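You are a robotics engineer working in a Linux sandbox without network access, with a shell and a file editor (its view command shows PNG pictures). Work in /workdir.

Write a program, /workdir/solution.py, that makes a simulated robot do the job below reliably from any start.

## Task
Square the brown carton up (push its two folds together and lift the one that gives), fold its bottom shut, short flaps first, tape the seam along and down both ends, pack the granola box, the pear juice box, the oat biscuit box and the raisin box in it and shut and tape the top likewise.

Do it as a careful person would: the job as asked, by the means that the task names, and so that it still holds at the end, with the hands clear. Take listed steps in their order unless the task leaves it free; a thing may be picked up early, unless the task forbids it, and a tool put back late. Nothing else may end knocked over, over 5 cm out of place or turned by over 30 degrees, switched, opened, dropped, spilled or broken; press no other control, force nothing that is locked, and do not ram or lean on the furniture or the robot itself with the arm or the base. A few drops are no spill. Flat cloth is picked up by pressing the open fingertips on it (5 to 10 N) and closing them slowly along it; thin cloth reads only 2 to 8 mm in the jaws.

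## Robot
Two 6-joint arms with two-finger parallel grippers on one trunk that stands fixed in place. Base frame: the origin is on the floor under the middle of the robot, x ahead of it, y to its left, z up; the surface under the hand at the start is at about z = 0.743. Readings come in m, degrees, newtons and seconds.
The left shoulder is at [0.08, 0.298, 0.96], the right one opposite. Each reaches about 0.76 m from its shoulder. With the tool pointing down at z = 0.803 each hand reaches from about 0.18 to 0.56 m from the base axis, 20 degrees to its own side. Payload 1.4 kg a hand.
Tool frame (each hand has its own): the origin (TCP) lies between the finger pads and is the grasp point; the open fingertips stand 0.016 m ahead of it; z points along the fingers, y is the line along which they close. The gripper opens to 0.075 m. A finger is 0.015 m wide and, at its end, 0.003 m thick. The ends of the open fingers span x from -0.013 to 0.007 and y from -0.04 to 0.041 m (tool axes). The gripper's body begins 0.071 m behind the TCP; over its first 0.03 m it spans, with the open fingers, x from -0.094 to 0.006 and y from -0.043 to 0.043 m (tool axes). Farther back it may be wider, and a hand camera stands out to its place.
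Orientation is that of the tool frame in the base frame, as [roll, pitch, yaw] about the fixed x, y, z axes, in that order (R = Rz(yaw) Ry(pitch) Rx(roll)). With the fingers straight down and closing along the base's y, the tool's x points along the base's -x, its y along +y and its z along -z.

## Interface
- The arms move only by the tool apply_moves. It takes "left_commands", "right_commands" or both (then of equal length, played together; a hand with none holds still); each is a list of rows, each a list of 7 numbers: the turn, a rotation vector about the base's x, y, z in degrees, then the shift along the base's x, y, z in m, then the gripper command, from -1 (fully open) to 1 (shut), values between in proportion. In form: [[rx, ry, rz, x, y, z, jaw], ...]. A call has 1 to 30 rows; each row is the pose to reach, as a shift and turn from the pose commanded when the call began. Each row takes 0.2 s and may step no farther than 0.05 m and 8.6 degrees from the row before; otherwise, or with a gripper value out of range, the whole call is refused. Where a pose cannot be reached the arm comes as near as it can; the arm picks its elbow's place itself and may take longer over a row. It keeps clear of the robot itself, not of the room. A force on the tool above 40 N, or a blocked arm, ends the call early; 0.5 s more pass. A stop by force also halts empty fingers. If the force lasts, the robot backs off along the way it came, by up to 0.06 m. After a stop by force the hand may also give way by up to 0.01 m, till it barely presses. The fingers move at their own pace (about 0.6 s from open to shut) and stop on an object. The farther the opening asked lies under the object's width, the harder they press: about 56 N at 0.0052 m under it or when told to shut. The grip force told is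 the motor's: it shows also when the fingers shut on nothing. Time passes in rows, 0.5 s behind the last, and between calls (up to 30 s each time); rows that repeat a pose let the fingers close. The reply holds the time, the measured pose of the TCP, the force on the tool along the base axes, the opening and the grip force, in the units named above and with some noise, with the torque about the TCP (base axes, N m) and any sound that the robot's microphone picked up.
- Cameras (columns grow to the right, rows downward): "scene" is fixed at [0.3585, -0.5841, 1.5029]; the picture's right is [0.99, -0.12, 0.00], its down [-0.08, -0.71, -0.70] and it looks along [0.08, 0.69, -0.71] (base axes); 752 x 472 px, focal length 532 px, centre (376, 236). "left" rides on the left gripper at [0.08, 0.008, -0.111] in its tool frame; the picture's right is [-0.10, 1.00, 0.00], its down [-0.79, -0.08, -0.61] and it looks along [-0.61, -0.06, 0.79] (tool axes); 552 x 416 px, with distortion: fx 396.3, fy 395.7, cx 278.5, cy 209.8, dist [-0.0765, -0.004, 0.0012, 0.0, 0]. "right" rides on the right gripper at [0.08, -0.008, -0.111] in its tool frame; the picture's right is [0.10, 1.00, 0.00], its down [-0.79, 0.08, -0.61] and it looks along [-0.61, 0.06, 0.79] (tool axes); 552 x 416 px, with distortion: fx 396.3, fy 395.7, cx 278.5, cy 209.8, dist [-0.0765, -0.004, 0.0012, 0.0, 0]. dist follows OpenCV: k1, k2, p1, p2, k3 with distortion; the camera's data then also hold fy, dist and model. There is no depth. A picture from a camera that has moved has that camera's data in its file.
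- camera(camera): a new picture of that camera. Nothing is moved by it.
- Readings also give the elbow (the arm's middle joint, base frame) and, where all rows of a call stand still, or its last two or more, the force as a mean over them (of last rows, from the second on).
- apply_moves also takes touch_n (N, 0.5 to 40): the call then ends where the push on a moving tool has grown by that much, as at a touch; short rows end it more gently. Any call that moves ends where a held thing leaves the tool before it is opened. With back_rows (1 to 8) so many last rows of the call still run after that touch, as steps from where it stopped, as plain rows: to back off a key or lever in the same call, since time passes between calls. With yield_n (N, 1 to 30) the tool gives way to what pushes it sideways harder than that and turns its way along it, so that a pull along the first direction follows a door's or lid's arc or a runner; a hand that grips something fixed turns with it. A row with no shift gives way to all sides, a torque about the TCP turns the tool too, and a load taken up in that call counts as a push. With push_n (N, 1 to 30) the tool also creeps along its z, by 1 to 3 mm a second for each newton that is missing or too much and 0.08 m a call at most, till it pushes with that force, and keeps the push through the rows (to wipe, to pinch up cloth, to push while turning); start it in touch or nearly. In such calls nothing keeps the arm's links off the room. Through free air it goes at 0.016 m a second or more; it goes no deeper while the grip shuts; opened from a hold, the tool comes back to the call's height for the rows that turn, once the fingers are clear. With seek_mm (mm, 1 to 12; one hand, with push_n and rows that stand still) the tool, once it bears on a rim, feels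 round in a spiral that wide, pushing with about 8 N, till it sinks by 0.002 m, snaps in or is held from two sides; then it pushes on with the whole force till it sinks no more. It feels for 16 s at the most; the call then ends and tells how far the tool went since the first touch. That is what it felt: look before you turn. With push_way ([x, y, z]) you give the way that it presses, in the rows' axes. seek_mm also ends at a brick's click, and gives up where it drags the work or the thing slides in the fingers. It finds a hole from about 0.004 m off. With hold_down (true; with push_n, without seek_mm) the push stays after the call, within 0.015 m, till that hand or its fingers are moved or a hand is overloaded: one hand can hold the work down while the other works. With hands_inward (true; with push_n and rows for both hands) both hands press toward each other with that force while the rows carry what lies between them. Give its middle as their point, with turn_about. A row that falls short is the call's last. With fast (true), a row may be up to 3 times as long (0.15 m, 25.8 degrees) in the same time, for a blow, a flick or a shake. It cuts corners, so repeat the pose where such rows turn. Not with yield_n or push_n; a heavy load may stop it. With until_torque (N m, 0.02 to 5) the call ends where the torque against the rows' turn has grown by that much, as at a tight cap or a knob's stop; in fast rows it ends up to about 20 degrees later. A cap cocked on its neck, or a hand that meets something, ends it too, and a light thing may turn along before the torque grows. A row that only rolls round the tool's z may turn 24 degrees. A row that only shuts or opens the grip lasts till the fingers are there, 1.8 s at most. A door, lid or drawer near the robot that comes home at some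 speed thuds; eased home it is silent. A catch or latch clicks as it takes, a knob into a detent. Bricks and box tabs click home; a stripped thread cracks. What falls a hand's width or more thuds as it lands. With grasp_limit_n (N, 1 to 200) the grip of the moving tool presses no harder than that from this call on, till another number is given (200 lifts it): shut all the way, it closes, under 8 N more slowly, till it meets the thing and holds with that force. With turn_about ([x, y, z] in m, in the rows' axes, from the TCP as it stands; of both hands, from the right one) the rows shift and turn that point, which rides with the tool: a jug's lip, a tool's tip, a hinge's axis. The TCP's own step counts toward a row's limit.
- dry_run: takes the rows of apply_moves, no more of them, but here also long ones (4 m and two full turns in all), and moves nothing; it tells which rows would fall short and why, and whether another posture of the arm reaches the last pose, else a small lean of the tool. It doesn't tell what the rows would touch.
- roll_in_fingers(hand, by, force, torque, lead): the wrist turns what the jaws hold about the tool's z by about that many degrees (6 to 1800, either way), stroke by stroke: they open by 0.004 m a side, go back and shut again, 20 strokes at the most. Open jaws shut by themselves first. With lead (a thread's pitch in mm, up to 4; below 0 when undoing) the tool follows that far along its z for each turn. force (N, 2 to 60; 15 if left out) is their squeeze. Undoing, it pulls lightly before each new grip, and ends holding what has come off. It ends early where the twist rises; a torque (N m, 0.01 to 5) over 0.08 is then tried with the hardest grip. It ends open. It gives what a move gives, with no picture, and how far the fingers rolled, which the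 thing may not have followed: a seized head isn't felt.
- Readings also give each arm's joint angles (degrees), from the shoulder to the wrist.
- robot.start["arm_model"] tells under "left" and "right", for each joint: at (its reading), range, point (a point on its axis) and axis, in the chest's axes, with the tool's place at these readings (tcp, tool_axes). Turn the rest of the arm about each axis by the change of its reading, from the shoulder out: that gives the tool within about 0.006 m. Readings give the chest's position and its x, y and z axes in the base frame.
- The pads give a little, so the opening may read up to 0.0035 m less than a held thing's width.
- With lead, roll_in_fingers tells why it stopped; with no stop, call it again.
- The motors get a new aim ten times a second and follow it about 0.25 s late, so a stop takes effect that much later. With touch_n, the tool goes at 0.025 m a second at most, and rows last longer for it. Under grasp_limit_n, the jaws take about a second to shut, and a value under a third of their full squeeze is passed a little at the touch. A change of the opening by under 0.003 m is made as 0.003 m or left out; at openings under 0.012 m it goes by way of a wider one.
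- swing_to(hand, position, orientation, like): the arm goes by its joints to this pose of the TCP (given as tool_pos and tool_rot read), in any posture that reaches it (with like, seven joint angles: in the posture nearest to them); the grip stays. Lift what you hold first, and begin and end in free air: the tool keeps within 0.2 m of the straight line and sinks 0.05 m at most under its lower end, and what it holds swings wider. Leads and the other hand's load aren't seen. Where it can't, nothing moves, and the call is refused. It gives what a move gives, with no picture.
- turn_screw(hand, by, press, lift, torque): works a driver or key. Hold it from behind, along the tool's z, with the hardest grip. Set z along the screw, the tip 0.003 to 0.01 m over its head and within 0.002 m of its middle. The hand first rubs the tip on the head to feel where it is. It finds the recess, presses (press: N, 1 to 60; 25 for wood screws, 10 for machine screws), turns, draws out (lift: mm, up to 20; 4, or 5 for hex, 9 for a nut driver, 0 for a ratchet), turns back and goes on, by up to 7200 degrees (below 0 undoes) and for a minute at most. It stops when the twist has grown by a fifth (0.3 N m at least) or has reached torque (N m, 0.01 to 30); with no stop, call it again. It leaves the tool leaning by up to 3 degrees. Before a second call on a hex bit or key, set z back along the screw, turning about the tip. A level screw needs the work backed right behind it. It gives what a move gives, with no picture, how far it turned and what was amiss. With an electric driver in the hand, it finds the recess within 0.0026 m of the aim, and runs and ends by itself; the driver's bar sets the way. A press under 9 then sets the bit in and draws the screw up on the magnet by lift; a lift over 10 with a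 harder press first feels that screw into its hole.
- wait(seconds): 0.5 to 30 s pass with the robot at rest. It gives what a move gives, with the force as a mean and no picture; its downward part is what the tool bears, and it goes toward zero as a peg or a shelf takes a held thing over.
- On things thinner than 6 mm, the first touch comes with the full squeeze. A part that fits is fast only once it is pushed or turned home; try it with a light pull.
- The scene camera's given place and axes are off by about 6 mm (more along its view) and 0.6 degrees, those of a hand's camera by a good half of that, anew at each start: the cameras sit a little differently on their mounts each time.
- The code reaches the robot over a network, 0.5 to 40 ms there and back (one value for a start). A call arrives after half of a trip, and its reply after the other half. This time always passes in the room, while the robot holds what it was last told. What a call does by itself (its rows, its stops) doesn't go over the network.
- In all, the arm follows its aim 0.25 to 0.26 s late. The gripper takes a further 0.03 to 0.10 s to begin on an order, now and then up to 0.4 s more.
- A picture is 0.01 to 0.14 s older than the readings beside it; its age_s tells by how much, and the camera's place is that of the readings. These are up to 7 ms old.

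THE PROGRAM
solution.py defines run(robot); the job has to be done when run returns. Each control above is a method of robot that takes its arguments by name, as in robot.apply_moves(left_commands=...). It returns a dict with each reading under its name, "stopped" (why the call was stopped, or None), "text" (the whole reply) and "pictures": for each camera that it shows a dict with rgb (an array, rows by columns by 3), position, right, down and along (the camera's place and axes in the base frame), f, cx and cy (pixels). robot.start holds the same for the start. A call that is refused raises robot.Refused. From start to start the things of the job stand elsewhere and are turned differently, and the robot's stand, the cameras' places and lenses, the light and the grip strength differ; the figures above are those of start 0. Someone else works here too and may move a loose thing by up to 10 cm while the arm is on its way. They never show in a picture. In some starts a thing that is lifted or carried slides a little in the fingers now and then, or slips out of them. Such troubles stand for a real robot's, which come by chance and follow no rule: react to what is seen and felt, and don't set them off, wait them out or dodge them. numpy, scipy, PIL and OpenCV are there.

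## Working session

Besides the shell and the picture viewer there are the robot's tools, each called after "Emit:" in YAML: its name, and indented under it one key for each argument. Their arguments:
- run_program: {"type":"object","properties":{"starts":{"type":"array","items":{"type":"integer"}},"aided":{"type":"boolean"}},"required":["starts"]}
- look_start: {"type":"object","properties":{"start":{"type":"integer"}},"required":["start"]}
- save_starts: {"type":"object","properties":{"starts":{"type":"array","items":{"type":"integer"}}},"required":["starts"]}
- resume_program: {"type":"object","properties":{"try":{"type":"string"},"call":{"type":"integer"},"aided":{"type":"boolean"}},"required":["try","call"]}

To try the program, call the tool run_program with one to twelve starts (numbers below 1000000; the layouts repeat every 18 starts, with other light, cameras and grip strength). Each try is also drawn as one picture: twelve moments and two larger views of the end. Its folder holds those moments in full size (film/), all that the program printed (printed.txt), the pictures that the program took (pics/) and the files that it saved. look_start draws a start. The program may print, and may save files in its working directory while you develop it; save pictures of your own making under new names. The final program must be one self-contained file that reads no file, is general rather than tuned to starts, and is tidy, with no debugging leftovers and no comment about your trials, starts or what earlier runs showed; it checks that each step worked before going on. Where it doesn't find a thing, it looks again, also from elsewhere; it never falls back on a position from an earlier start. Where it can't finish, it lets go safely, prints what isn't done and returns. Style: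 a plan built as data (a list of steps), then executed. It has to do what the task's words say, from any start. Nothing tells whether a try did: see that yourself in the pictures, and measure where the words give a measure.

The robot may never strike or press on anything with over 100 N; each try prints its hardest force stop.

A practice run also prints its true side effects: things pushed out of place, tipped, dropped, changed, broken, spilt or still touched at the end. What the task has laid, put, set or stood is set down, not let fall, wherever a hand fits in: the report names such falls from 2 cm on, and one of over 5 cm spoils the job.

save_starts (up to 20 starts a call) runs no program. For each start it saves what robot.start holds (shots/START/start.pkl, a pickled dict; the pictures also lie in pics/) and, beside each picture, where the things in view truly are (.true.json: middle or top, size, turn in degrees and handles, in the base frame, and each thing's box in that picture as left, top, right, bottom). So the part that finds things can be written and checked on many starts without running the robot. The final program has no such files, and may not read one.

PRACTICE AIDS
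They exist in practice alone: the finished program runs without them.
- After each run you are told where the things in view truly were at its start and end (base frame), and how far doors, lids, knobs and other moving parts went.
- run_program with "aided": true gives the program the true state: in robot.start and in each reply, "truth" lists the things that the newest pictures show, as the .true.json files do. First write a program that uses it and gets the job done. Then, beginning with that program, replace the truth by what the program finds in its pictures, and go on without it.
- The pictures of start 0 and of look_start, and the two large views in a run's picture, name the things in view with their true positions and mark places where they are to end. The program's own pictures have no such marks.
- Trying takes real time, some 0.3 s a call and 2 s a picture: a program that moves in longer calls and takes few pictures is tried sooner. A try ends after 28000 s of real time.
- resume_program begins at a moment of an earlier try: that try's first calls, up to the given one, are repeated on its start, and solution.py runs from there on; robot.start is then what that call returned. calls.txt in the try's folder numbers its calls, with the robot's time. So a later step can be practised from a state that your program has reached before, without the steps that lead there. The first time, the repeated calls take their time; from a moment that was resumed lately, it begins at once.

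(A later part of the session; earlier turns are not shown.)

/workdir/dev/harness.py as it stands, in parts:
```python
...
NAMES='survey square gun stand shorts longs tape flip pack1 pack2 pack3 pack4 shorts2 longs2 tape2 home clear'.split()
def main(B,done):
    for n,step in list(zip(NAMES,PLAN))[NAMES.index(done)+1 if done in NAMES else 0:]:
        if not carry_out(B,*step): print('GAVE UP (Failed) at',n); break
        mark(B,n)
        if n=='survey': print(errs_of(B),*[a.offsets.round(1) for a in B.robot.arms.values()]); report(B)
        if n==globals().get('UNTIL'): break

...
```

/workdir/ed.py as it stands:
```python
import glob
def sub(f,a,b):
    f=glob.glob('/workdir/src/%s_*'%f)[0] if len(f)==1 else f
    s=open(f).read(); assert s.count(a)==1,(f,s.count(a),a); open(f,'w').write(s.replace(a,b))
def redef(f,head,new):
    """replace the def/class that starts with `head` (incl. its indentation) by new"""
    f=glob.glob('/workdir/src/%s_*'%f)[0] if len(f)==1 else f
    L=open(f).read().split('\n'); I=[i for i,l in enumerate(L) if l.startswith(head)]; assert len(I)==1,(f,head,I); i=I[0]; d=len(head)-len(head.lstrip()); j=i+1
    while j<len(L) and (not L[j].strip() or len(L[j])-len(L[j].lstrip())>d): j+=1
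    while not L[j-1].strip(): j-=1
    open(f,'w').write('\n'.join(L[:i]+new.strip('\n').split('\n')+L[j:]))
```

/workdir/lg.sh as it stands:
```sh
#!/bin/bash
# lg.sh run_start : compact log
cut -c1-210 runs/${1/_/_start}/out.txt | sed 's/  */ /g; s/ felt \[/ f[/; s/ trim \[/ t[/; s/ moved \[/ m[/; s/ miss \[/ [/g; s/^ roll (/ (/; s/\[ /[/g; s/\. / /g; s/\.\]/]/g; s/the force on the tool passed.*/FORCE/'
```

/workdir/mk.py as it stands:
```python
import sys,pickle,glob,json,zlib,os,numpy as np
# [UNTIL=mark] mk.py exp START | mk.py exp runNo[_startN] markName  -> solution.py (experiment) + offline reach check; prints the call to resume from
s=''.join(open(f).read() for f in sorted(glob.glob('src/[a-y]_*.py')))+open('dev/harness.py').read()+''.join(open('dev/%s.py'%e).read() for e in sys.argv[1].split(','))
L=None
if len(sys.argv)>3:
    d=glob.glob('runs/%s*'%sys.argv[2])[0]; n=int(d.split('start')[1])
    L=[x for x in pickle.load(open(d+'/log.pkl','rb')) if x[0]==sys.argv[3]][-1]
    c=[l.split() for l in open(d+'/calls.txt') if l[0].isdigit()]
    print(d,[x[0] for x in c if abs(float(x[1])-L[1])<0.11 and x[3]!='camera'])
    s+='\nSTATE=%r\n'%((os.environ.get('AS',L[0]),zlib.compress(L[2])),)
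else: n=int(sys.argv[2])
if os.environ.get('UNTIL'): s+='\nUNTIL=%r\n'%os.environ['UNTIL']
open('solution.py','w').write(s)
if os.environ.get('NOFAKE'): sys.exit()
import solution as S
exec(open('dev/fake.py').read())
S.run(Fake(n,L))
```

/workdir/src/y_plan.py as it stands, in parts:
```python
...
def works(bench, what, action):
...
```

```bash
cd /workdir && python3 - <<'EOF'
exec(open('ed.py').read())
sub('dev/harness.py','''def main(B,done):
''','''def main(B,done):
    if globals().get('RECOVER'): works(B,'recover',recover)
''')
sub('mk.py',"else: n=int(sys.argv[2])","    if sys.argv[3].startswith('fail'): s+='RECOVER=1\\n'\nelse: n=int(sys.argv[2])")
EOF
./lg.sh 119_209 | grep -v "spot True\|^ (\|heard: snap" | cut -c1-165 | awk 'NR>18' | uniq -f3 | head -150
```

```text
 see#67 t=278 [0.264 -0.141] yaw -36 skew -88 n0 f0 l0 r0 sup 0.66/81 | err [3 1 0] -0 wall 2.0 
 > plan_shift (0.26 -0.14 -36) -> (0.29 -0.06 -25)
 !! 293.1 apply_moves ["right hand out of reach, approached as far as the arm can: row 16 (row 16: the arm would meet the robot's body; short by 0.009 m and 2.0 degr
 see#70 t=314 [0.283 -0.063] yaw -23 skew -88 n0 f0 l0 r0 sup 0.65/80 | err [2 -2 0] 0 wall 2.0 
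 > plan_shift (0.28 -0.06 -23) -> (0.26 -0.03 -5)
 !! 327.0 apply_moves ["right hand out of reach, approached as far as the arm can: row 12 (row 12: the arm would meet the robot's body; short by 0.01 m and 3.0 degre
 see#73 t=345 [0.27 -0.032] yaw -3 skew -88 n0 f0 l0 r0 sup 0.58/71 | err [8 -1 0] -0 wall 2.0 
 > plan_shift (0.27 -0.03 -3) -> (0.31 -0.05 -5)
 see#76 t=370 [0.303 -0.047] yaw -6 skew -88 n0 f0 l0 r0 sup 0.67/85 | err [4 -1 0] 0 wall 2.0 
 > plan_shift (0.30 -0.05 -6) -> (0.35 -0.06 -5)
 see#79 t=394 [0.33 -0.053] yaw -8 skew -88 n0 f0 l0 r0 sup 0.75/96 | err [2 -1 0] 0 wall 2.0 
 !! 412.4 apply_moves ['stopped in row 12 (left hand): FORCE
square the carton up: the arms have stopped: stopped in row 12 (left hand): FORCE
== mark fail1 413.9 cpu 79
 see#82 t=423 [0.326 -0.042] yaw -9 skew -88 n0 f0 l0 r0 sup 0.73/93 | err [2 0 0] -0 wall 2.0 
== mark rec1 423.4 cpu 80
 > choose_station (0.33 -0.04 -9) -> (0.33 -0.08 -10) spare 0.007 
 > pick_up raisin box (0.57 0.03 -28) off 0.000 dip 60
 > put_down (0.55 0.09 -83)
 > plan_shift (0.33 -0.04 -9) -> (0.33 -0.08 -10)
 see#89 t=473 [0.33 -0.079] yaw -9 skew -88 n0 f0 l0 r0 sup 0.74/96 | err [2 -0 0] 0 wall 2.0 
 !! 490.8 apply_moves ['stopped in row 13 (left hand): FORCE
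square the carton up: the arms have stopped: stopped in row 13 (left hand): FORCE
== mark fail2 492.3 cpu 83
 see#92 t=501 [0.321 -0.066] yaw -12 skew -88 n0 f0 l0 r0 sup 0.71/90 | err [2 -0 0] 0 wall 2.0 
== mark rec2 501.1 cpu 83
 > choose_station (0.32 -0.07 -12) -> (0.33 -0.08 -10) spare 0.007 
 see#95 t=553 [0.333 0.001] yaw -2 skew -11 n-0 f0 l2 r0 sup 0.61/139 | err [3 4 2] -0 wall 79.2 
== mark square 553.3 cpu 86
 > choose_station (0.33 0.00 -2) -> (0.36 -0.07 10) spare 0.015 
 > plan_shift (0.33 0.00 -2) -> (0.36 -0.07 10)
 see#98 t=577 [0.358 -0.068] yaw 10 skew -23 n1 f-2 l-0 r4 sup 0.63/143 | err [2 -3 3] 0 wall 65.9 
 > pinch_flap right at [87 60 114] z [-0.19 0.5 -0.84] x [-0.11 -0.87 -0.49]
 see#101 t=602 [0.413 -0.071] yaw 6 skew -20 n0 f1 l0 r-1 sup 0.59/160 | err [2 1 1] -1 wall 70.0 
== mark stand 601.9 cpu 91
 > choose_station (0.41 -0.07 6) -> (0.41 -0.07 6) spare 0.015 
 > pinch_flap right at [-10 122 120] z [0.64 0 -0.77] x [-0.77 0 -0.64]
 see#104 t=626 [0.428 -0.067] yaw 13 skew -7 n0 f0 l24 r1 sup 0.58/151 | err [3 -2 1] -0 wall 83.5 lb=24
 > choose_station (0.43 -0.07 13) -> (0.43 -0.07 13) spare 0.021 
 > pinch_flap right at [-10 -122 120] z [0.34 0 -0.94] x [-0.94 -0 -0.34]
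 see#107 t=650 [0.422 -0.072] yaw 16 skew -3 n1 f-2 l24 r26 sup 0.59/148 | err [2 -3 1] -0 wall 86.8 lb=24 rb=25
 > choose_station (0.42 -0.07 16) -> (0.40 -0.06 0) spare 0.023 
 > pinch_flap left at [-85 19 123] z [-0.02 -0.5 -0.87] x [-0.01 0.87 -0.5 ]
 see#110 t=668 [0.397 -0.055] yaw 1 skew -4 n1 f-1 l24 r25 sup 0.53/143 | err [3 1 1] 0 wall 86.5 lb=24 rb=25
 see#113 t=696 [0.402 -0.061] yaw 2 skew -1 n30 f-1 l86 r84 sup 0.59/142 | err [3 1 1] 0 wall 89.0 fb=30 lb=87 rb=84
== mark shorts 695.7 cpu 96
 > choose_station (0.40 -0.06 2) -> (0.43 -0.03 56) spare 0.007 
 > plan_shift (0.40 -0.06 2) -> (0.43 -0.03 56)
 see#116 t=724 [0.428 -0.029] yaw 55 skew -1 n29 f-1 l85 r84 sup 0.60/147 | err [4 -2 1] -0 wall 89.0 fb=29 lb=86 rb=83
 see#119 t=750 [0.426 -0.031] yaw 55 skew -1 n50 f-0 l87 r88 sup 0.62/150 | err [5 -1 1] 0 wall 88.8 fb=49 ft=2 lb=88 rb=86
 > choose_station (0.43 -0.03 55) -> (0.43 -0.03 55) spare 0.024 
 > pinch_flap left at [87 15 123] z [0 -0.5 -0.87] x [-0 0.87 -0.5 ]
 see#122 t=773 [0.431 -0.027] yaw 56 skew -0 n49 f24 l87 r89 sup 0.65/148 | err [5 1 1] 1 wall 89.7 bb=24 fb=49 lb=87 rb=87
 see#125 t=804 [0.422 -0.037] yaw 56 skew -1 n53 f51 l88 r98 sup 0.62/141 | err [4 -1 1] 0 wall 89.6 bb=50 fb=52 ft=2 lb=88 rb=88
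== mark longs 804.2 cpu 110
 > choose_station (0.42 -0.04 56) -> (0.42 -0.04 56) spare 0.008 
 > pick_up tape gun (0.18 -0.57 351) off -0.060 dip 80
 see#132 t=844 [0.418 -0.037] yaw 56 skew -1 n90 f90 l90 r90 sup 0.64/70 | err [2 1 1] -0 wall 89.7 bb=90 fb=90 lb=90 rb=90
 sight [-4 0 -2]
 > put_down (0.18 -0.58 351)
 see#135 t=930 [0.423 -0.036] yaw 57 skew -0 n90 f90 l90 r90 sup 0.59/108 | err [2 0 1] 0 wall 89.8 bb=90 fb=90 lb=90 rb=90
 > tape_contrast 43 40 39 39 42 40 42 43 42 43 45 43 48 49 49 51 50 51 51 86 82 83
== mark tape 930.5 cpu 116
 > choose_station (0.42 -0.04 57) -> (0.44 0.00 0) spare 0.019 
 > pick_up raisin box (0.55 0.09 -83) off 0.000 dip 65
 > put_down (0.45 0.21 -13)
 > plan_shift (0.42 -0.04 57) -> (0.44 0.00 0)
 see#142 t=976 [0.438 -0.001] yaw 1 skew -0 n1 f-0 l-1 r0 sup 0.51/113 | err [3 -1 1] 0 wall 89.8 bb=90 fb=90 lb=90 rb=90
 see#145 t=1000 [0.425 -0.001] yaw -0 skew 0 n-1 f2 l2 r-0 sup 0.63/139 | err [3 1 2] -0 wall 89.8 bb=90 fb=90 lb=90 rb=90
 > choose_station (0.42 -0.00 -0) -> (0.41 0.00 -10) spare 0.014 
 > plan_shift (0.42 -0.00 -0) -> (0.41 0.00 -10)
 see#148 t=1019 [0.412 0 ] yaw -9 skew 0 n-2 f1 l3 r-0 sup 0.65/132 | err [3 1 2] -0 wall 89.8 bb=90 fb=90 lb=90 rb=90
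 see#151 t=1044 [0.405 0.001] yaw -9 skew 0 n1 f1 l3 r1 sup 0.62/139 | err [3 -0 2] -0 wall 89.8 bb=90 fb=90 lb=90 rb=90
== mark flip 1044.2 cpu 124
 > choose_station (0.41 0.00 -9) -> (0.41 -0.03 -40) spare 0.015 
 > plan_shift (0.41 0.00 -9) -> (0.41 -0.03 -40)
 see#154 t=1067 [0.421 -0.041] yaw -38 skew 1 n4 f1 l1 r1 sup 0.63/138 | err [1 2 2] -0 wall 89.8 bb=90 fb=90 rb=90
 > pick_up oat biscuit box (0.55 0.29 -1) off -0.015 dip 70
 see#161 t=1110 [0.422 -0.04 ] yaw -38 skew 1 n5 f1 l2 r1 sup 0.65/135 | err [2 3 2] 0 wall 89.8 bb=90 fb=90 lb=90 rb=90
 packed: oat [32 -59 -32] yaw 1 tilt 0 |
== mark pack1 1110.5 cpu 127
 > choose_station (0.42 -0.04 -38) -> (0.42 -0.04 -38) spare 0.011 
 > pick_up pear juice box (0.60 0.19 18) off 0.015 dip 50
 see#168 t=1156 [0.416 -0.036] yaw -37 skew 0 n4 f1 l2 r1 sup 0.65/137 | err [1 2 2] 0 wall 89.8 bb=90 fb=90 lb=90
 packed: oat [33 -59 -32] yaw 0 tilt 0 | pear [-35 -51 -29] yaw 1 tilt 0 |
== mark pack2 1155.7 cpu 129
 > choose_station (0.42 -0.04 -37) -> (0.42 -0.04 -37) spare 0.011 
 > pick_up raisin box (0.45 0.21 -13) off -0.015 dip 80
 see#175 t=1196 [0.415 -0.038] yaw -38 skew 0 n5 f0 l2 r1 sup 0.63/135 | err [1 0 2] 0 wall 89.8 bb=90 fb=90 lb=90
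 packed: oat [32 -57 -32] yaw 1 tilt 0 | rais [31 48 -35] yaw -1 tilt 0 |
== mark pack3 1196.4 cpu 131
 > choose_station (0.42 -0.04 -38) -> (0.42 -0.04 -38) spare 0.011 
 > pick_up granola box (0.67 0.11 11) off 0.000 dip 45
 > put_down (0.55 0.27 -4)
 > pick_up granola box (0.55 0.27 -4) off 0.015 dip 50
 see#186 t=1265 [0.414 -0.033] yaw -36 skew 0 n4 f1 l2 r1 sup 0.62/130 | err [1 1 2] 0 wall 89.8 bb=90 fb=90 lb=90
 packed: oat [32 -58 -32] yaw 1 tilt 0 | pear [-36 -51 -29] yaw 1 tilt 0 | rais [35 45 -35] yaw -3 tilt 0 | gran [-31 61 -29] yaw -1 tilt 0 |
== mark pack4 1264.9 cpu 132
 > choose_station (0.41 -0.03 -36) -> (0.41 -0.03 -36) spare 0.021 
 > pinch_flap left at [-10 122 120] z [0.34 0 -0.94] x [-0.94 -0 -0.34]
 see#189 t=1287 [0.416 -0.032] yaw -36 skew 0 n4 f0 l24 r1 sup 0.62/132 | err [2 2 2] 0 wall 89.8 bb=90 fb=90 lb=90 lt=24 rb=90
 > choose_station (0.42 -0.03 -36) -> (0.42 -0.03 -36) spare 0.020 
 > pinch_flap left at [-10 -122 120] z [0.5 0 -0.87] x [-0.87 -0 -0.5 ]
 see#192 t=1310 [0.418 -0.031] yaw -36 skew 1 n4 f1 l24 r24 sup 0.63/146 | err [3 2 2] 0 wall 89.8 bb=90 fb=90 lb=90 lt=24 rb=90 rt=24
 > choose_station (0.42 -0.03 -36) -> (0.46 -0.06 0) spare 0.028 
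 > plan_shift (0.42 -0.03 -36) -> (0.46 -0.06 0)
 see#195 t=1329 [0.457 -0.059] yaw -1 skew 0 n1 f1 l24 r24 sup 0.64/138 | err [1 1 2] 0 wall 89.7 bb=90 lb=90 lt=24 rb=90 rt=24
 see#198 t=1356 [0.454 -0.061] yaw -1 skew 0 n33 f2 l86 r87 sup 0.67/135 | err [1 2 2] -0 wall 89.7 bt=32 lb=90 lt=85 rb=90 rt=86
== mark shorts2 1356.1 cpu 137
 > choose_station (0.45 -0.06 -1) -> (0.41 0.03 66) spare 0.006 
 > plan_shift (0.45 -0.06 -1) -> (0.41 0.03 42)
 see#201 t=1407 [0.412 0.033] yaw 39 skew 1 n33 f0 l83 r87 sup 0.65/133 | err [2 1 2] -0 wall 89.7 bt=32 fb=90 lt=85 rb=90 rt=86
 > plan_shift (0.41 0.03 39) -> (0.41 0.03 66)
 see#204 t=1425 [0.414 0.029] yaw 67 skew 0 n33 f1 l82 r86 sup 0.61/149 | err [4 -3 2] 0 wall 89.7 bt=32 fb=90 lb=90 lt=85 rt=86
 see#207 t=1451 [0.411 0.029] yaw 69 skew 0 n50 f1 l85 r89 sup 0.62/144 | err [4 -0 2] 1 wall 89.7 bb=90 bt=49 lb=90 lt=87 rt=87
 > choose_station (0.41 0.03 69) -> (0.41 0.03 69) spare 0.023 
 > pinch_flap left at [87 -15 123] z [0 -0.34 -0.94] x [-0 0.94 -0.34]
 see#210 t=1474 [0.411 0.029] yaw 70 skew 1 n50 f24 l86 r89 sup 0.65/149 | err [4 2 2] 0 wall 89.8 bt=49 ft=24 lb=90 lt=87 rt=87
 see#213 t=1507 [0.411 0.027] yaw 70 skew 1 n53 f51 l88 r90 sup 0.64/136 | err [4 1 2] 0 wall 89.8 bt=52 ft=50 lt=87 rt=88
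== mark longs2 1506.6 cpu 211
 > choose_station (0.41 0.03 70) -> (0.41 0.01 61) spare 0.009 
 > plan_shift (0.41 0.03 70) -> (0.41 0.01 61)
 see#216 t=1552 [0.408 0.015] yaw 64 skew 1 n53 f51 l88 r93 sup 0.61/138 | err [4 1 2] -0 wall 89.8 bt=52 ft=50 lb=90 lt=87 rb=90 rt=88
 > pick_up tape gun (0.18 -0.58 351) off -0.060 dip 80
 see#223 t=1590 [0.403 0.014] yaw 64 skew 1 n90 f90 l90 r90 sup 0.61/54 | err [-1 -0 2] 0 wall 89.8 bt=90 ft=88 lt=90 rt=90
 sight [-10 -0 -2]
 !! 1625.5 apply_moves ["right hand out of reach, approached as far as the arm can: row 12 (row 12: the arm would meet the robot's body; short by 0.004 m and 1.0 deg
 !! 1627.0 apply_moves ["right hand out of reach, approached as far as the arm can: row 1 (row 1: the arm would meet the robot's body; short by 0.025 m and 2.0 degre
 !! 1628.5 apply_moves ["right hand out of reach, approached as far as the arm can: row 1 (row 1: the arm would meet the robot's body; short by 0.024 m and 4.0 degre
 !! 1629.9 apply_moves ["right hand out of reach, approached as far as the arm can: row 1 (row 1: the arm would meet the robot's body; short by 0.029 m and 6.0 degre
 !! 1631.4 apply_moves ["right hand out of reach, approached as far as the arm can: row 1 (row 1: the arm would meet the robot's body; short by 0.013 m and 3.0 degre
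 !! 1632.9 apply_moves ["right hand out of reach, approached as far as the arm can: row 1 (row 1: the arm would meet the robot's body; short by 0.017 m and 4.0 degre
 !! 1634.4 apply_moves ["right hand out of reach, approached as far as the arm can: row 1 (row 1: the arm would meet the robot's body; short by 0.021 m and 5.0 degre
 !! 1635.9 apply_moves ["right hand out of reach, approached as far as the arm can: row 1 (row 1: the arm would meet the robot's body; short by 0.024 m and 6.0 degre
 !! 1637.3 apply_moves ["right hand out of reach, approached as far as the arm can: row 1 (row 1: the arm would meet the robot's body; short by 0.027 m and 7.0 degre
 !! 1638.8 apply_moves ["right hand out of reach, approached as far as the arm can: row 1 (row 1: the arm would meet the robot's body; short by 0.018 m and 4.0 degre
 !! 1640.3 apply_moves ["right hand out of reach, approached as far as the arm can: row 1 (row 1: the arm would meet the robot's body; short by 0.018 m and 5.0 degre
 !! 1641.8 apply_moves ["right hand out of reach, approached as far as the arm can: row 1 (row 1: the arm would meet the robot's body; short by 0.02 m and 5.0 degree
 !! 1644.7 apply_moves ["right hand out of reach, approached as far as the arm can: row 1 (row 1: the arm would meet the robot's body; short by 0.019 m and 5.0 degre
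 !! 1646.2 apply_moves ["right hand out of reach, approached as far as the arm can: row 1 (row 1: the arm would meet the robot's body; short by 0.02 m and 5.0 degree
 !! 1649.1 apply_moves ["right hand out of reach, approached as far as the arm can: row 1 (row 1: the arm would meet the robot's body; short by 0.019 m and 5.0 degre
 !! 1652.0 apply_moves ["right hand out of reach, approached as far as the arm can: row 1 (row 1: the arm would meet the robot's body; short by 0.02 m and 5.0 degree
 !! 1653.5 apply_moves ["right hand out of reach, approached as far as the arm can: row 1 (row 1: the arm would meet the robot's body; short by 0.021 m and 5.0 degre
tape the top: the arms have stopped: they do not get on
== mark fail3 1655.8 cpu 283
 > put_down (0.19 -0.58 351)
 see#226 t=1696 [0.407 0.015] yaw 64 skew 1 n101 f78 l90 r86 sup 0.62/129 | err [3 1 2] -0 wall 89.7 bt=90 ft=90 lt=90 rt=90
== mark rec3 1696.2 cpu 286
 > choose_station (0.41 0.01 64) -> (0.41 0.01 61) spare 0.009 
 > pick_up tape gun (0.19 -0.58 351) off -0.060 dip 80
```

```bash
cd /workdir && ./lg.sh 119_209 | sed -n '/mark rec3/,$p' | grep -v "spot True\|^ (\|heard: snap\|meet the robot" | cut -c1-150 | head -60; cat src/k_tape.py | sed -n 1,240p
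```

```text
== mark rec3 1696.2 cpu 286
 > choose_station (0.41 0.01 64) -> (0.41 0.01 61) spare 0.009 
 > choose_station (0.41 0.01 64) -> (0.41 0.01 61) spare 0.009 
 > pick_up tape gun (0.19 -0.58 351) off -0.060 dip 80
 see#233 t=1765 [0.402 0.014] yaw 64 skew 0 n90 f90 l90 r90 sup 0.57/57 | err [-1 0 2] -0 wall 89.7 bt=90 ft=90 lt=90 rt=90
 sight [-8 0 -2]
tape the top: the arms have stopped: a pose is out of reach
== mark fail4 1812.8 cpu 356
 > put_down (0.19 -0.57 351)
 see#236 t=1858 [0.407 0.015] yaw 64 skew 1 n101 f78 l89 r87 sup 0.62/131 | err [3 1 2] -0 wall 89.7 bt=90 ft=90 lt=90 rt=90
== mark rec4 1857.5 cpu 359
 > choose_station (0.41 0.01 64) -> (0.41 0.01 61) spare 0.009 
 > choose_station (0.41 0.01 64) -> (0.41 0.01 61) spare 0.009 
 > pick_up tape gun (0.19 -0.57 351) off -0.060 dip 80
 see#243 t=1926 [0.402 0.014] yaw 64 skew 1 n90 f90 l90 r90 sup 0.56/56 | err [-1 0 2] 1 wall 89.7 bt=90 ft=90 lt=90 rt=90
 sight [-8 -0 -4]
tape the top: the arms have stopped: a pose is out of reach
== mark fail5 1968.1 cpu 427
 > put_down (0.19 -0.57 351)
 see#246 t=2011 [0.407 0.011] yaw 65 skew 1 n102 f78 l89 r89 sup 0.61/128 | err [2 -1 2] -0 wall 89.6 bt=90 ft=90 lt=90 rt=90
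== mark rec5 2011.0 cpu 429
 > choose_station (0.41 0.01 65) -> (0.41 0.01 61) spare 0.009 
 > choose_station (0.41 0.01 65) -> (0.41 0.01 61) spare 0.009 
 > pick_up tape gun (0.19 -0.57 351) off -0.060 dip 80
 see#253 t=2082 [0.404 0.012] yaw 66 skew 0 n90 f90 l90 r90 sup 0.56/56 | err [-1 -0 2] 1 wall 89.6 bt=90 ft=90 lt=90 rt=90
 sight [-10 -0 -2]
tape the top: the arms have stopped: they do not get on
== mark fail6 2147.1 cpu 502
 > put_down (0.19 -0.57 351)
 see#256 t=2186 [0.407 0.011] yaw 65 skew 1 n101 f78 l90 r87 sup 0.60/130 | err [2 -0 2] -0 wall 89.6 bt=90 ft=90 lt=90 rt=90
== mark rec6 2186.3 cpu 504
 > choose_station (0.41 0.01 65) -> (0.41 0.01 61) spare 0.009 
 > choose_station (0.41 0.01 65) -> (0.41 0.01 61) spare 0.009 
 > pick_up tape gun (0.19 -0.57 351) off -0.060 dip 80
 see#263 t=2256 [0.404 0.011] yaw 65 skew 1 n90 f90 l90 r90 sup 0.58/58 | err [-1 -1 2] -0 wall 89.6 bt=90 ft=90 lt=90 rt=90
 sight [-6 0 -2]
tape the top: the arms have stopped: they do not get on
== mark fail7 2321.6 cpu 574
 > put_down (0.19 -0.57 351)
 see#266 t=2363 [0.407 0.012] yaw 65 skew 1 n101 f78 l89 r86 sup 0.61/129 | err [2 0 2] -0 wall 89.6 bt=90 ft=90 lt=90 rt=90
== mark rec7 2362.8 cpu 577
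 > choose_station (0.41 0.01 65) -> (0.41 0.01 61) spare 0.009 
 > choose_station (0.41 0.01 65) -> (0.41 0.01 61) spare 0.009 
 > pick_up tape gun (0.19 -0.57 351) off -0.060 dip 80
 see#273 t=2430 [0.403 0.011] yaw 65 skew 1 n90 f90 l90 r90 sup 0.53/54 | err [-2 -1 2] -0 wall 89.6 bt=90 ft=90 lt=90 rt=90
 sight [-6 -0 -2]
tape the top: the arms have stopped: they do not get on
== mark fail8 2495.7 cpu 646
 > put_down (0.19 -0.57 351)
 see#276 t=2537 [0.406 0.011] yaw 65 skew 1 n101 f78 l90 r86 sup 0.60/129 | err [1 0 2] -0 wall 89.5 bt=90 ft=90 lt=90 rt=90
== mark rec8 2536.8 cpu 647
 > choose_station (0.41 0.01 65) -> (0.41 0.01 61) spare 0.009 
 > choose_station (0.41 0.01 65) -> (0.41 0.01 61) spare 0.009 
 > plan_shift (0.41 0.01 65) -> (0.41 0.01 61)
 see#279 t=2582 [0.403 0.016] yaw 59 skew 1 n101 f78 l90 r87 sup 0.60/111 | err [2 0 2] 0 wall 89.5 bt=90 ft=90 lt=90 rt=90
 > plan_shift (0.40 0.02 59) -> (0.41 0.01 61)
 see#282 t=2598 [0.409 0.015] yaw 60 skew 1 n101 f78 l87 r86 sup 0.59/110 | err [1 1 2] -0 wall 89.5 bt=90 ft=90 lt=90 rt=90
 > pick_up tape gun (0.19 -0.57 351) off -0.060 dip 80
 see#289 t=2636 [0.406 0.014] yaw 60 skew 1 n90 f90 l90 r90 sup 0.56/56 | err [-2 -0 2] -0 wall 89.5 bt=90 ft=90 lt=90 rt=90
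 sight [-8 -0 -2]


# ---------------------------------------------------------------- taping

GUN_LEAN, GUN_ROLL = vec(10, 0, -12, 22, 34, 10, -10, -25), vec(0, 0, 0, 0, 0, 180, 180, 180)
CARRYING = Grasp(vec(np.where(GUN_ROLL, -0.065, -0.08), HANDLE[1], 0.025), Ry(180 - GUN_LEAN) @ Rz(GUN_ROLL))
TAPING = Grasp(vec(-0.06, HANDLE[1], 0.025), Ry(170) @ Rz(180))     # the only one with which the roller gets round
HANGING = np.array([[0, 0, -1], [0, -1, 0], [-1, 0, 0]])            # the gun's axes over a seam that runs along y
TAPE_WIDTH = 0.048
TAPE_DOWN = 0.059                                                   # how far the roller goes down each end


def roller_at(carton, along, down, bearing, lean, force=0.0, gap=0.0):
    """The aim for the roller on the seam; it lies off the carton by `bearing` from straight up.

    At the left end the hand dips, which keeps its camera above the robot's body.
    """
    normal = carton.R @ vec(0, sin(bearing), cos(bearing))
    spot = carton.at(0, along * (LENGTH + CARD) / 2, (HEIGHT + CARD) / 2 - down) + (ROLLER_RADIUS + gap) * normal
    R = carton.R @ Ry(11 * (bearing > 0)) @ Rx(lean) @ HANGING @ TAPING.R
    return Aim(spot, R, -force * normal, TAPING.in_tool(ROLLER))


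# The roller's way as (along, down, bearing, lean, force, gap). It eases off round the edges, where it would shoot ahead.
BEFORE_THE_END, IN_SIGHT = (-1, -0.04, -90, 28, 0, 0.04), (-0.5, 0, 0, 5, 0, 0.035)
UP_THE_END = [(-1, TAPE_DOWN, -90, 32, 5), (-1, 0.03, -90, 32, 5), (-1, 0.011, -90, 32, 4)]
ONTO_THE_TOP = [(-1, 0.003, -90, 32, 1), (-1, -0.008, -90, 32, 0)]
FIRST_HALF = [(-0.9, 0, 0, 30, 0, 0.008), (-0.9, 0, 0, 30, 3), (-0.88, 0, 0, 28, 7),
              (-0.7, 0, 0, 16, 7), (-0.45, 0, 0, 3, 7), (-0.2, 0, 0, 0, 7)]
SECOND_HALF = [(0.15, 0, 0, 0, 7), (0.42, 0, 0, -9, 7), (0.64, 0, 0, -26, 7)]
OFF_THE_TOP = [(0.8, 0, 0, -35, 7), (0.92, 0, 0, -42, 5), (0.96, 0, 0, -47, 0),
               (1, -0.004, 90, -52, 0, 0.012), (1, 0.02, 90, -52, 0, 0.014)]
DOWN_THE_END = [(1, down, 90, -52, 5.5) for down in (0.02, 0.04, TAPE_DOWN, 0.035, 0.008)]


class Roller:
    """Runs the roller along the carton: it gives way across the surface and keeps to its line along it."""

    def __init__(self, bench):
        self.bench, self.point, self.felt, self.trim = bench, TAPING.in_tool(ROLLER), ZERO, ZERO

    def at(self, *mark, **how):
        return replace(roller_at(self.bench.carton, *mark, **how), point=self.point)

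    def sight(self):
        """Find where the roller really hangs, by the orange tape on it; the left camera looks along the seam."""
        robot = self.bench.robot
        robot.move(step=0.015, turn=5, right=self.at(*IN_SIGHT))
        robot.settle('right')
        view = self.bench.glance((0.004, 1.5, 0.5, 0.1))[0][0]
        x, z = np.meshgrid(np.arange(-40, 41) * 0.002, np.arange(-25, 26) * 0.002)
        offsets = turned(self.bench.carton.R, vec(x, 0, z))
        orange = sample(view.tones, view.project(robot.place('right') + offsets))[..., 1:].sum(axis=-1) > 0.85
        orange &= z > -IN_SIGHT[-1]
        band = (np.abs(x) < TAPE_WIDTH / 2) & (np.abs(z) < ROLLER_RADIUS)
        beside = (np.abs(x) < TAPE_WIDTH / 2 + 0.01) & (np.abs(z + 0.005) < ROLLER_RADIUS + 0.005) & ~band
        match = cv2.filter2D(np.float32(orange), -1, np.float32(band) - beside) / band.sum()
        offset = offsets.reshape(-1, 3)[match.argmax()]
        if match.max() < 0.5 or norm(offset) > 0.04:
            raise Failed('the tape gun sits askew in the jaws')
        self.point = self.point + offset @ robot.aim('right').R

    def go(self, *marks):
        aims = [self.at(*mark) for mark in marks]
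        self.bench.robot.move(step=0.007, turn=5, right=[aim.shifted(self.felt + self.trim, aim.force) for aim in aims])

    def reaches(self, mark):
        """Go to a mark, and learn from where the roller gets to."""
        aim, normal = self.at(*mark), self.bench.carton.R @ Rx(-mark[2]) @ UP
        self.go(mark)
        miss = self.bench.robot.place('right') - aim.p - self.felt
        across = (miss @ normal) * normal
        if norm(miss - across) > 0.016 or norm(across) > 0.03:
            self.trim = ZERO
            return False
        if norm(aim.force) > 4.5:
            self.felt = np.clip(self.felt + 0.6 * across, -0.02, 0.02)
        self.trim = self.trim - 0.6 * miss
        self.trim = self.trim - (self.trim @ normal) * normal
        return norm(across) < 0.016

    def run(self, marks):
        """Where the roller catches or slips, it is brought to the mark without pressure and pressed on again."""
        for mark in marks:
            if not any(self.reaches(aim) and aim is mark for aim in (mark, mark, (*mark[:4], 0, 0.018), mark, mark)):
                raise Failed('the roller has left its line')


def seam_holds(bench, carton):
    """The room to spare for taping, and how the left hand holds the flaps down for each half of the seam."""
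    robot, around = bench.imagined().robot, bench.surroundings(GUN)
    robot.arms['right'].carry(*load_of(bench.things[GUN], TAPING))
    robot.arms['right'].opening = 0.0
    choices = [((0, 0.075), (-90, 55, 0), combinations((0, -15, 15, 30), (0, 10, -7), (0,)), FULL_OPENING,
                UP_THE_END[::2] + FIRST_HALF[1::2]),
               ((0.07, 0.05), (-150, 25, -70), combinations(range(-15, 61, 15), (0, 10, 20, -7), (0, 35, 70)), 0.0,
                SECOND_HALF[::2] + OFF_THE_TOP[2:4] + DOWN_THE_END[2:3])]
    shut, holds, least = around + carton.shut().blocks(), [], 1.0
    for spot, posture, changes, opening, marks in choices:
        robot.arms['left'].opening = opening
        aims = Aim(carton.at(*spot, HEIGHT / 2 + CARD), carton.R @ slant(*(vec(*changes) + posture).T))
        way = [roller_at(carton, *mark) for mark in marks]
        spare = robot.comfort('left', [(aims, shut)] + [(aims, [], robot.arms['right'].joints(aim)[0]) for aim in way])
        best = np.argmax(np.minimum(spare, ENOUGH) - norm(vec(*changes)) / 10000)
        least = min(least, spare[best], robot.comfort('right', [(aim, around) for aim in way])[0])
        holds.append(aims[best])
    return least, holds


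def room_to_tape(bench, carton):
    return seam_holds(bench, carton)[0]


def room_round_gun(bench, guns):
    """How far the gun would stay from all other things and from the table's edge at each of many poses."""
    parts = np.array([guns.place + turned(Rz(guns.yaw), part) for part in (HANDLE - 0.02 * EX, ROLL, ROLLER)])
    others = bench.surroundings(GUN)[1:] + [bench.carton.footprint()]
    return np.minimum(distance_to(others, parts) - 0.06, bench.from_edge(parts) - 0.01).min(axis=0)


def gun_in_reach(bench):
    return ease_of(bench, 'right', bench.things[GUN], CARRYING).max() > 0.004


def draw_gun_near(bench):
    """While the gun's handle is out of reach, slide it nearer with fingertips on its roll, as far as that can be done."""
    for _ in range(5):
        if gun_in_reach(bench):
            return
        gun, shifts = bench.things[GUN], 0.07 * direction(np.arange(0, 360, 15))
        guns = replace(gun, place=gun.place + shifts)
        ease = np.max([ease_of(bench, 'right', guns, grasp) for grasp in CARRYING], axis=0)
        for shift in shifts[np.argsort(-np.minimum(ease, room_round_gun(bench, guns)))][:8]:
            merit, aim = drag_aim(bench, 'right', gun, shift)
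            if merit:
                drag(bench, replace(gun, place=gun.place + shift), 'right', aim, 8)
                break


def move_gun(bench, guns, merit):
    """Carry the gun to the best of many poses, among those that one grasp can bring it to."""
    draw_gun_near(bench)
    if not gun_in_reach(bench):
        raise Cramped('the tape gun is out of reach')
    spare = np.array([np.minimum(now, ease_of(bench, 'right', guns, grasp) if now > 0 else np.zeros(len(merit)))
                      for now, grasp in zip(ease_of(bench, 'right', bench.things[GUN], CARRYING), CARRYING)])
    score = np.where(spare > 0.003, merit + np.minimum(spare, 0.014) - np.abs(GUN_LEAN - 10)[:, None] / 20000, -np.inf)
    grasp, best = np.unravel_index(np.argmax(score), score.shape)
    if score.max() == -np.inf:
        raise Cramped('there is no place for the tape gun')
    pick_up(bench, 'right', GUN, CARRYING[grasp])
    put_down(bench, 'right', CARRYING[grasp], Thing(GUN, guns.place[best], guns.yaw[best]))


def lay_gun_ready(bench):
    """Lay the gun where the right hand can take it for taping, out of the carton's way."""
    if ease_of(bench, 'right', bench.things[GUN], TAPING)[0] < 0.002:
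        x, y, yaw = combinations(np.arange(0.15, 0.63, 0.025), np.arange(-0.7, -0.14, 0.025), range(-10, 141, 10))
        guns = Thing(GUN, vec(x, y, bench.z), yaw)
        spare = np.minimum(ease_of(bench, 'right', guns, TAPING), room_round_gun(bench, guns))
        move_gun(bench, guns, np.where(spare > 0.003, np.minimum(spare, 0.014) - 0.02 * np.hypot(x - 0.4, y + 0.52), -np.inf))


def put_gun_back(bench):
    """Lay the gun where it was found, or as near to that as the arm reaches."""
    gun, home = bench.things[GUN], bench.gun_home
    if norm(gun.place - home.place) > 0.02 or abs(wrap(gun.yaw - home.yaw)) > 12:
        x, y, turn = combinations(np.arange(-10, 11) / 100, np.arange(-10, 11) / 100, range(-20, 21, 10))
        move_gun(bench, Thing(GUN, home.place + vec(x, y, 0), wrap(home.yaw + turn)), -2 * np.hypot(x, y) - np.abs(turn) / 500)


def tape_contrast(carton, views, marks):
    """How much more orange or shiny than the card beside them places on the seam look; -1 where no view shows them."""
    along, down, bearing = np.transpose(marks)
    normals = turned(carton.R, vec(0, sin(bearing), cos(bearing)))
    points = carton.at(vec(-0.04, -0.008, 0.008, 0.04)[:, None], along * (LENGTH + CARD) / 2, (HEIGHT + CARD) / 2 - down)
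    contrast = np.full(len(marks), -1.0)
    for view in views:
        tones = sample(view.tones, view.project(points))
        shine, red, yellow = tones.T @ vec(-0.5, 0.5, 0.5, -0.5)
        on_card = view.shows(points).all(axis=0) & (np.ptp(tones[..., 0], axis=0) < 0.8)
        seen = on_card & (np.sum(unit(view.place - points[1]) * normals, axis=-1) > 0.3)
        contrast = np.maximum(contrast, np.where(seen, red + yellow + 1.7 * np.maximum(shine, 0), -1))
    return contrast


def check_tape(bench):
    """Look for bare places along the seam and down its left end."""
    centre = bench.carton.centre
    bench.robot.travel(bench.obstacles(), 0.0, left=bench.lookout('left', centre), right=bench.lookout('right', centre + 0.12 * UP))
    views, _ = bench.glance((0.01, 4, 0.5, 0.1), [bench.carton, bench.carton.sprung()])
    marks = [(along, 0, 0) for along in np.linspace(-0.9, 0.9, 19)] + [(1, down, 90) for down in (0.015, 0.027, 0.04)]
    contrast = tape_contrast(bench.carton, views, marks)
    if np.any(contrast[contrast > -1] < 0.07):
        raise Failed('the seam is not taped all the way')


def tape_seam(bench):
    """Run the gun up the right end, along the seam and down the left end, while the left hand holds the flaps down.

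    The hands' cameras do not see the right end, so there the tape has to be heard coming off the roll.
    """
    bring_carton(bench, TAPING_PLACE, room_to_tape)
    lay_gun_ready(bench)
    robot, carton = bench.robot, bench.carton
    both, edge = seam_holds(bench, carton)[1]
    pick_up(bench, 'right', GUN, TAPING)
    roller = Roller(bench)
    robot.travel(bench.obstacles(GUN), pace=0.8, right=roller.at(*BEFORE_THE_END))
    robot.travel(bench.obstacles(GUN), FULL_OPENING, left=both.shifted(0.08 * UP))
    press = np.interp(norm((both.p - ARM_BASE['left']) * LEVEL), (0.35, 0.5), (14, 21))      # near its base an arm adds to it
    robot.move(step=0.01, left=[both.shifted(0.025 * UP, -press / 2 * UP), both.shifted(ZERO, -press * UP)])
    bench.carton = carton.shut()
    roller.sight()
    robot.move(step=0.02, turn=5, right=[roller.at(*BEFORE_THE_END), roller.at(*UP_THE_END[0][:4], gap=0.03)])
    robot.settle('right')
    robot.heard = ''
    roller.run(UP_THE_END[:2])
    if robot.heard.rfind('rip') <= robot.heard.rfind('snap'):
        raise Failed('the tape does not take')
    robot.heard = ''
    roller.run(UP_THE_END[2:])
    roller.go(*ONTO_THE_TOP)
    roller.run(FIRST_HALF)
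    robot.move(left=both.shifted(0.04 * UP))
    robot.travel(bench.obstacles(GUN), 0.0, left=edge.shifted(0.035 * UP))
    robot.move(step=0.01, left=[edge.shifted(0.004 * UP), edge.shifted(ZERO, -15 * UP)])
    roller.felt = roller.felt * UP
    roller.run(SECOND_HALF)
    roller.go(*OFF_THE_TOP)
    roller.run(DOWN_THE_END[:1])
    torn = 'snap' in robot.heard
    roller.run(DOWN_THE_END[1:])
    robot.move(step=0.012, right=roller.at(*DOWN_THE_END[-1][:4], gap=0.035))
    robot.move(left=edge.shifted(0.04 * UP))
    robot.travel(bench.obstacles(GUN), FULL_OPENING, left=bench.lookout('left', carton.centre, 45))
    put_down(bench, 'right', TAPING, bench.things[GUN])
    check_tape(bench)
    if torn:
        raise Failed('the tape has torn on the way')
```

```bash
cd /workdir && ./lg.sh 119_209 | sed -n '/mark longs2/,/mark fail3/p' | grep -v "spot True\|heard: snap" | sed 's/apply_moves .*body; /BODY /' | cut -c1-110 | sed -n 14,34p; ./lg.sh 119_209 | sed -n '/see#289/,$p' | grep -v "spot True\|heard: snap" | sed 's/apply_moves .*body; /BODY /' | cut -c1-110 | tail -n +10; sed -n 72,86p src/b_arm.py; grep -n "TRUNK =\|MAST =" src/*.py; grep -l "meet the robot" runs/1[01]*/out.txt | xargs grep -c "meet the robot" | tr '\n' ' '
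```

```text
 (-0.88, 0, 0, 28, 7) True [2 -4 -4] f[0 0 -2] t[-2 5 0] FL [-4 5 24] 
 (-0.7, 0, 0, 16, 7) True [0 -1 -3] f[0 0 -4] t[-2 5 0] FL [-4 4 24] rip
 (-0.45, 0, 0, 3, 7) True [0 2 -1] f[0 0 -4] t[-2 4 0] FL [-4 5 24] rip
 (-0.2, 0, 0, 0, 7) True [0 -5 0] f[0 0 -5] t[-2 7 0] FL [-2 4 24] rip
 (0.15, 0, 0, 0, 7) True [0 -3 0] f[0 0 -4] t[-2 8 0] FL [2 3 18] rip
 (0.42, 0, 0, -9, 7) True [0 5 1] f[0 0 -4] t[-2 6 0] FL [2 3 18] rip
 (0.64, 0, 0, -26, 7) True [-1 6 0] f[0 0 -4] t[-2 2 0] FL [2 2 18] rip
 !! 1625.5 BODY short by 0.004 m and 1.0 degrees)", 'heard: rip, rip']
 !! 1627.0 BODY short by 0.025 m and 2.0 degrees)"]
 !! 1628.5 BODY short by 0.024 m and 4.0 degrees)"]
 !! 1629.9 BODY short by 0.029 m and 6.0 degrees)"]
 !! 1631.4 BODY short by 0.013 m and 3.0 degrees)"]
 !! 1632.9 BODY short by 0.017 m and 4.0 degrees)"]
 !! 1634.4 BODY short by 0.021 m and 5.0 degrees)"]
 !! 1635.9 BODY short by 0.024 m and 6.0 degrees)"]
 !! 1637.3 BODY short by 0.027 m and 7.0 degrees)"]
 !! 1638.8 BODY short by 0.018 m and 4.0 degrees)"]
 !! 1640.3 BODY short by 0.018 m and 5.0 degrees)"]
 !! 1641.8 BODY short by 0.02 m and 5.0 degrees)"]
 !! 1643.2 BODY short by 0.02 m and 5.0 degrees)"]
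 !! 1644.7 BODY short by 0.019 m and 5.0 degrees)"]
 (-0.45, 0, 0, 3, 7) True [0 2 -1] f[0 0 -5] t[-2 6 0] FL [-5 9 32] rip
 (-0.2, 0, 0, 0, 7) True [0 0 0] f[0 0 -5] t[-3 7 0] FL [-5 9 32] rip
 (0.15, 0, 0, 0, 7) True [0 -1 1] f[0 0 -4] t[-3 7 0] FL [1 2 17] rip
 (0.42, 0, 0, -9, 7) True [0 2 1] f[0 0 -4] t[-3 5 0] FL [1 1 18] rip
 (0.64, 0, 0, -26, 7) True [-2 8 0] f[0 0 -4] t[-2 1 0] FL [1 0 17] rip
 (1, 0.02, 90, -52, 5.5) True [-5 -12 1] f[0 -7 -4] t[1 0 0] FL [0 2 17] rip rip
 (1, 0.04, 90, -52, 5.5) True [1 -5 5] f[0 -10 -4] t[1 0 -3] FL [2 1 16] rip
 (1, 0.059, 90, -52, 5.5) True [4 -1 5] f[0 -11 -4] t[-1 0 -6] FL [1 -0 16] snap, rip
 (1, 0.035, 90, -52, 5.5) True [0 -1 -11] f[0 -12 -4] t[-1 0 0] FL [1 -0 17] 
 (1, 0.008, 90, -52, 5.5) True [-3 -2 -8] f[0 -13 -4] t[1 0 5] FL [0 0 16] snap, rip
 !! 2682.2 BODY short by 0.006 m and 1.0 degrees)"]
 !! 2682.9 BODY short by 0.02 m and 3.0 degrees)"]
 > put_down (0.19 -0.57 351)
 see#292 t=2730 [0.412 0.013] yaw 60 skew 1 n90 f90 l90 r90 sup 0.60/102 | err [3 -0 2] -0 wall 89.5 bt=90 ft=
 > tape_contrast 43 44 47 46 46 48 49 49 50 52 56 54 55 56 56 57 57 55 60 80 76 74
== mark tape2 2730.2 cpu 720
== mark home 2730.2 cpu 720
== mark clear 2735.0 cpu 720
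== mark end 2735.0 cpu 720
def lean_for(hand, q, force, point):
    """How far the soft joints must be aimed past q to exert a force at a point of the tool."""
    shoulder, elbow, wrist, knuckle, R = joint_places(hand, q)
    at = knuckle + R @ (WRIST_TO_TCP + point)
    across = Rz(q[0])[:, 1]
    axes = np.array([UP, across, across, across, R @ Rz(-q[5])[:, 0], R[:, 2]])
    places = np.array([ARM_BASE[hand], shoulder, elbow, wrist, knuckle, knuckle])
    return np.degrees(np.cross(axes, at - places) @ force / STIFFNESS)


def friction(q):
    """The degrees by which each joint trails; the shoulder trails more as the arm reaches out."""
    return vec(0.35, 0.88 + 0.95 * sin(q[1]), 0.95, 0.75, 0.6, 0.5)


src/b_arm.py:17:TRUNK = Block(vec(-0.05, 0, 0.766), np.eye(3), vec(0.422, 0.866, 0.222))
src/b_arm.py:18:MAST = Block(vec(-0.028, 0, 1.2), np.eye(3), vec(0.065, 0.06, 0.8))
runs/101_start11/out.txt:9 runs/109_start53/out.txt:6 runs/119_start11/out.txt:3 runs/119_start209/out.txt:96 runs/119_start215/out.txt:1 runs/119_start217/out.txt:11 runs/119_start7/out.txt:1 
```

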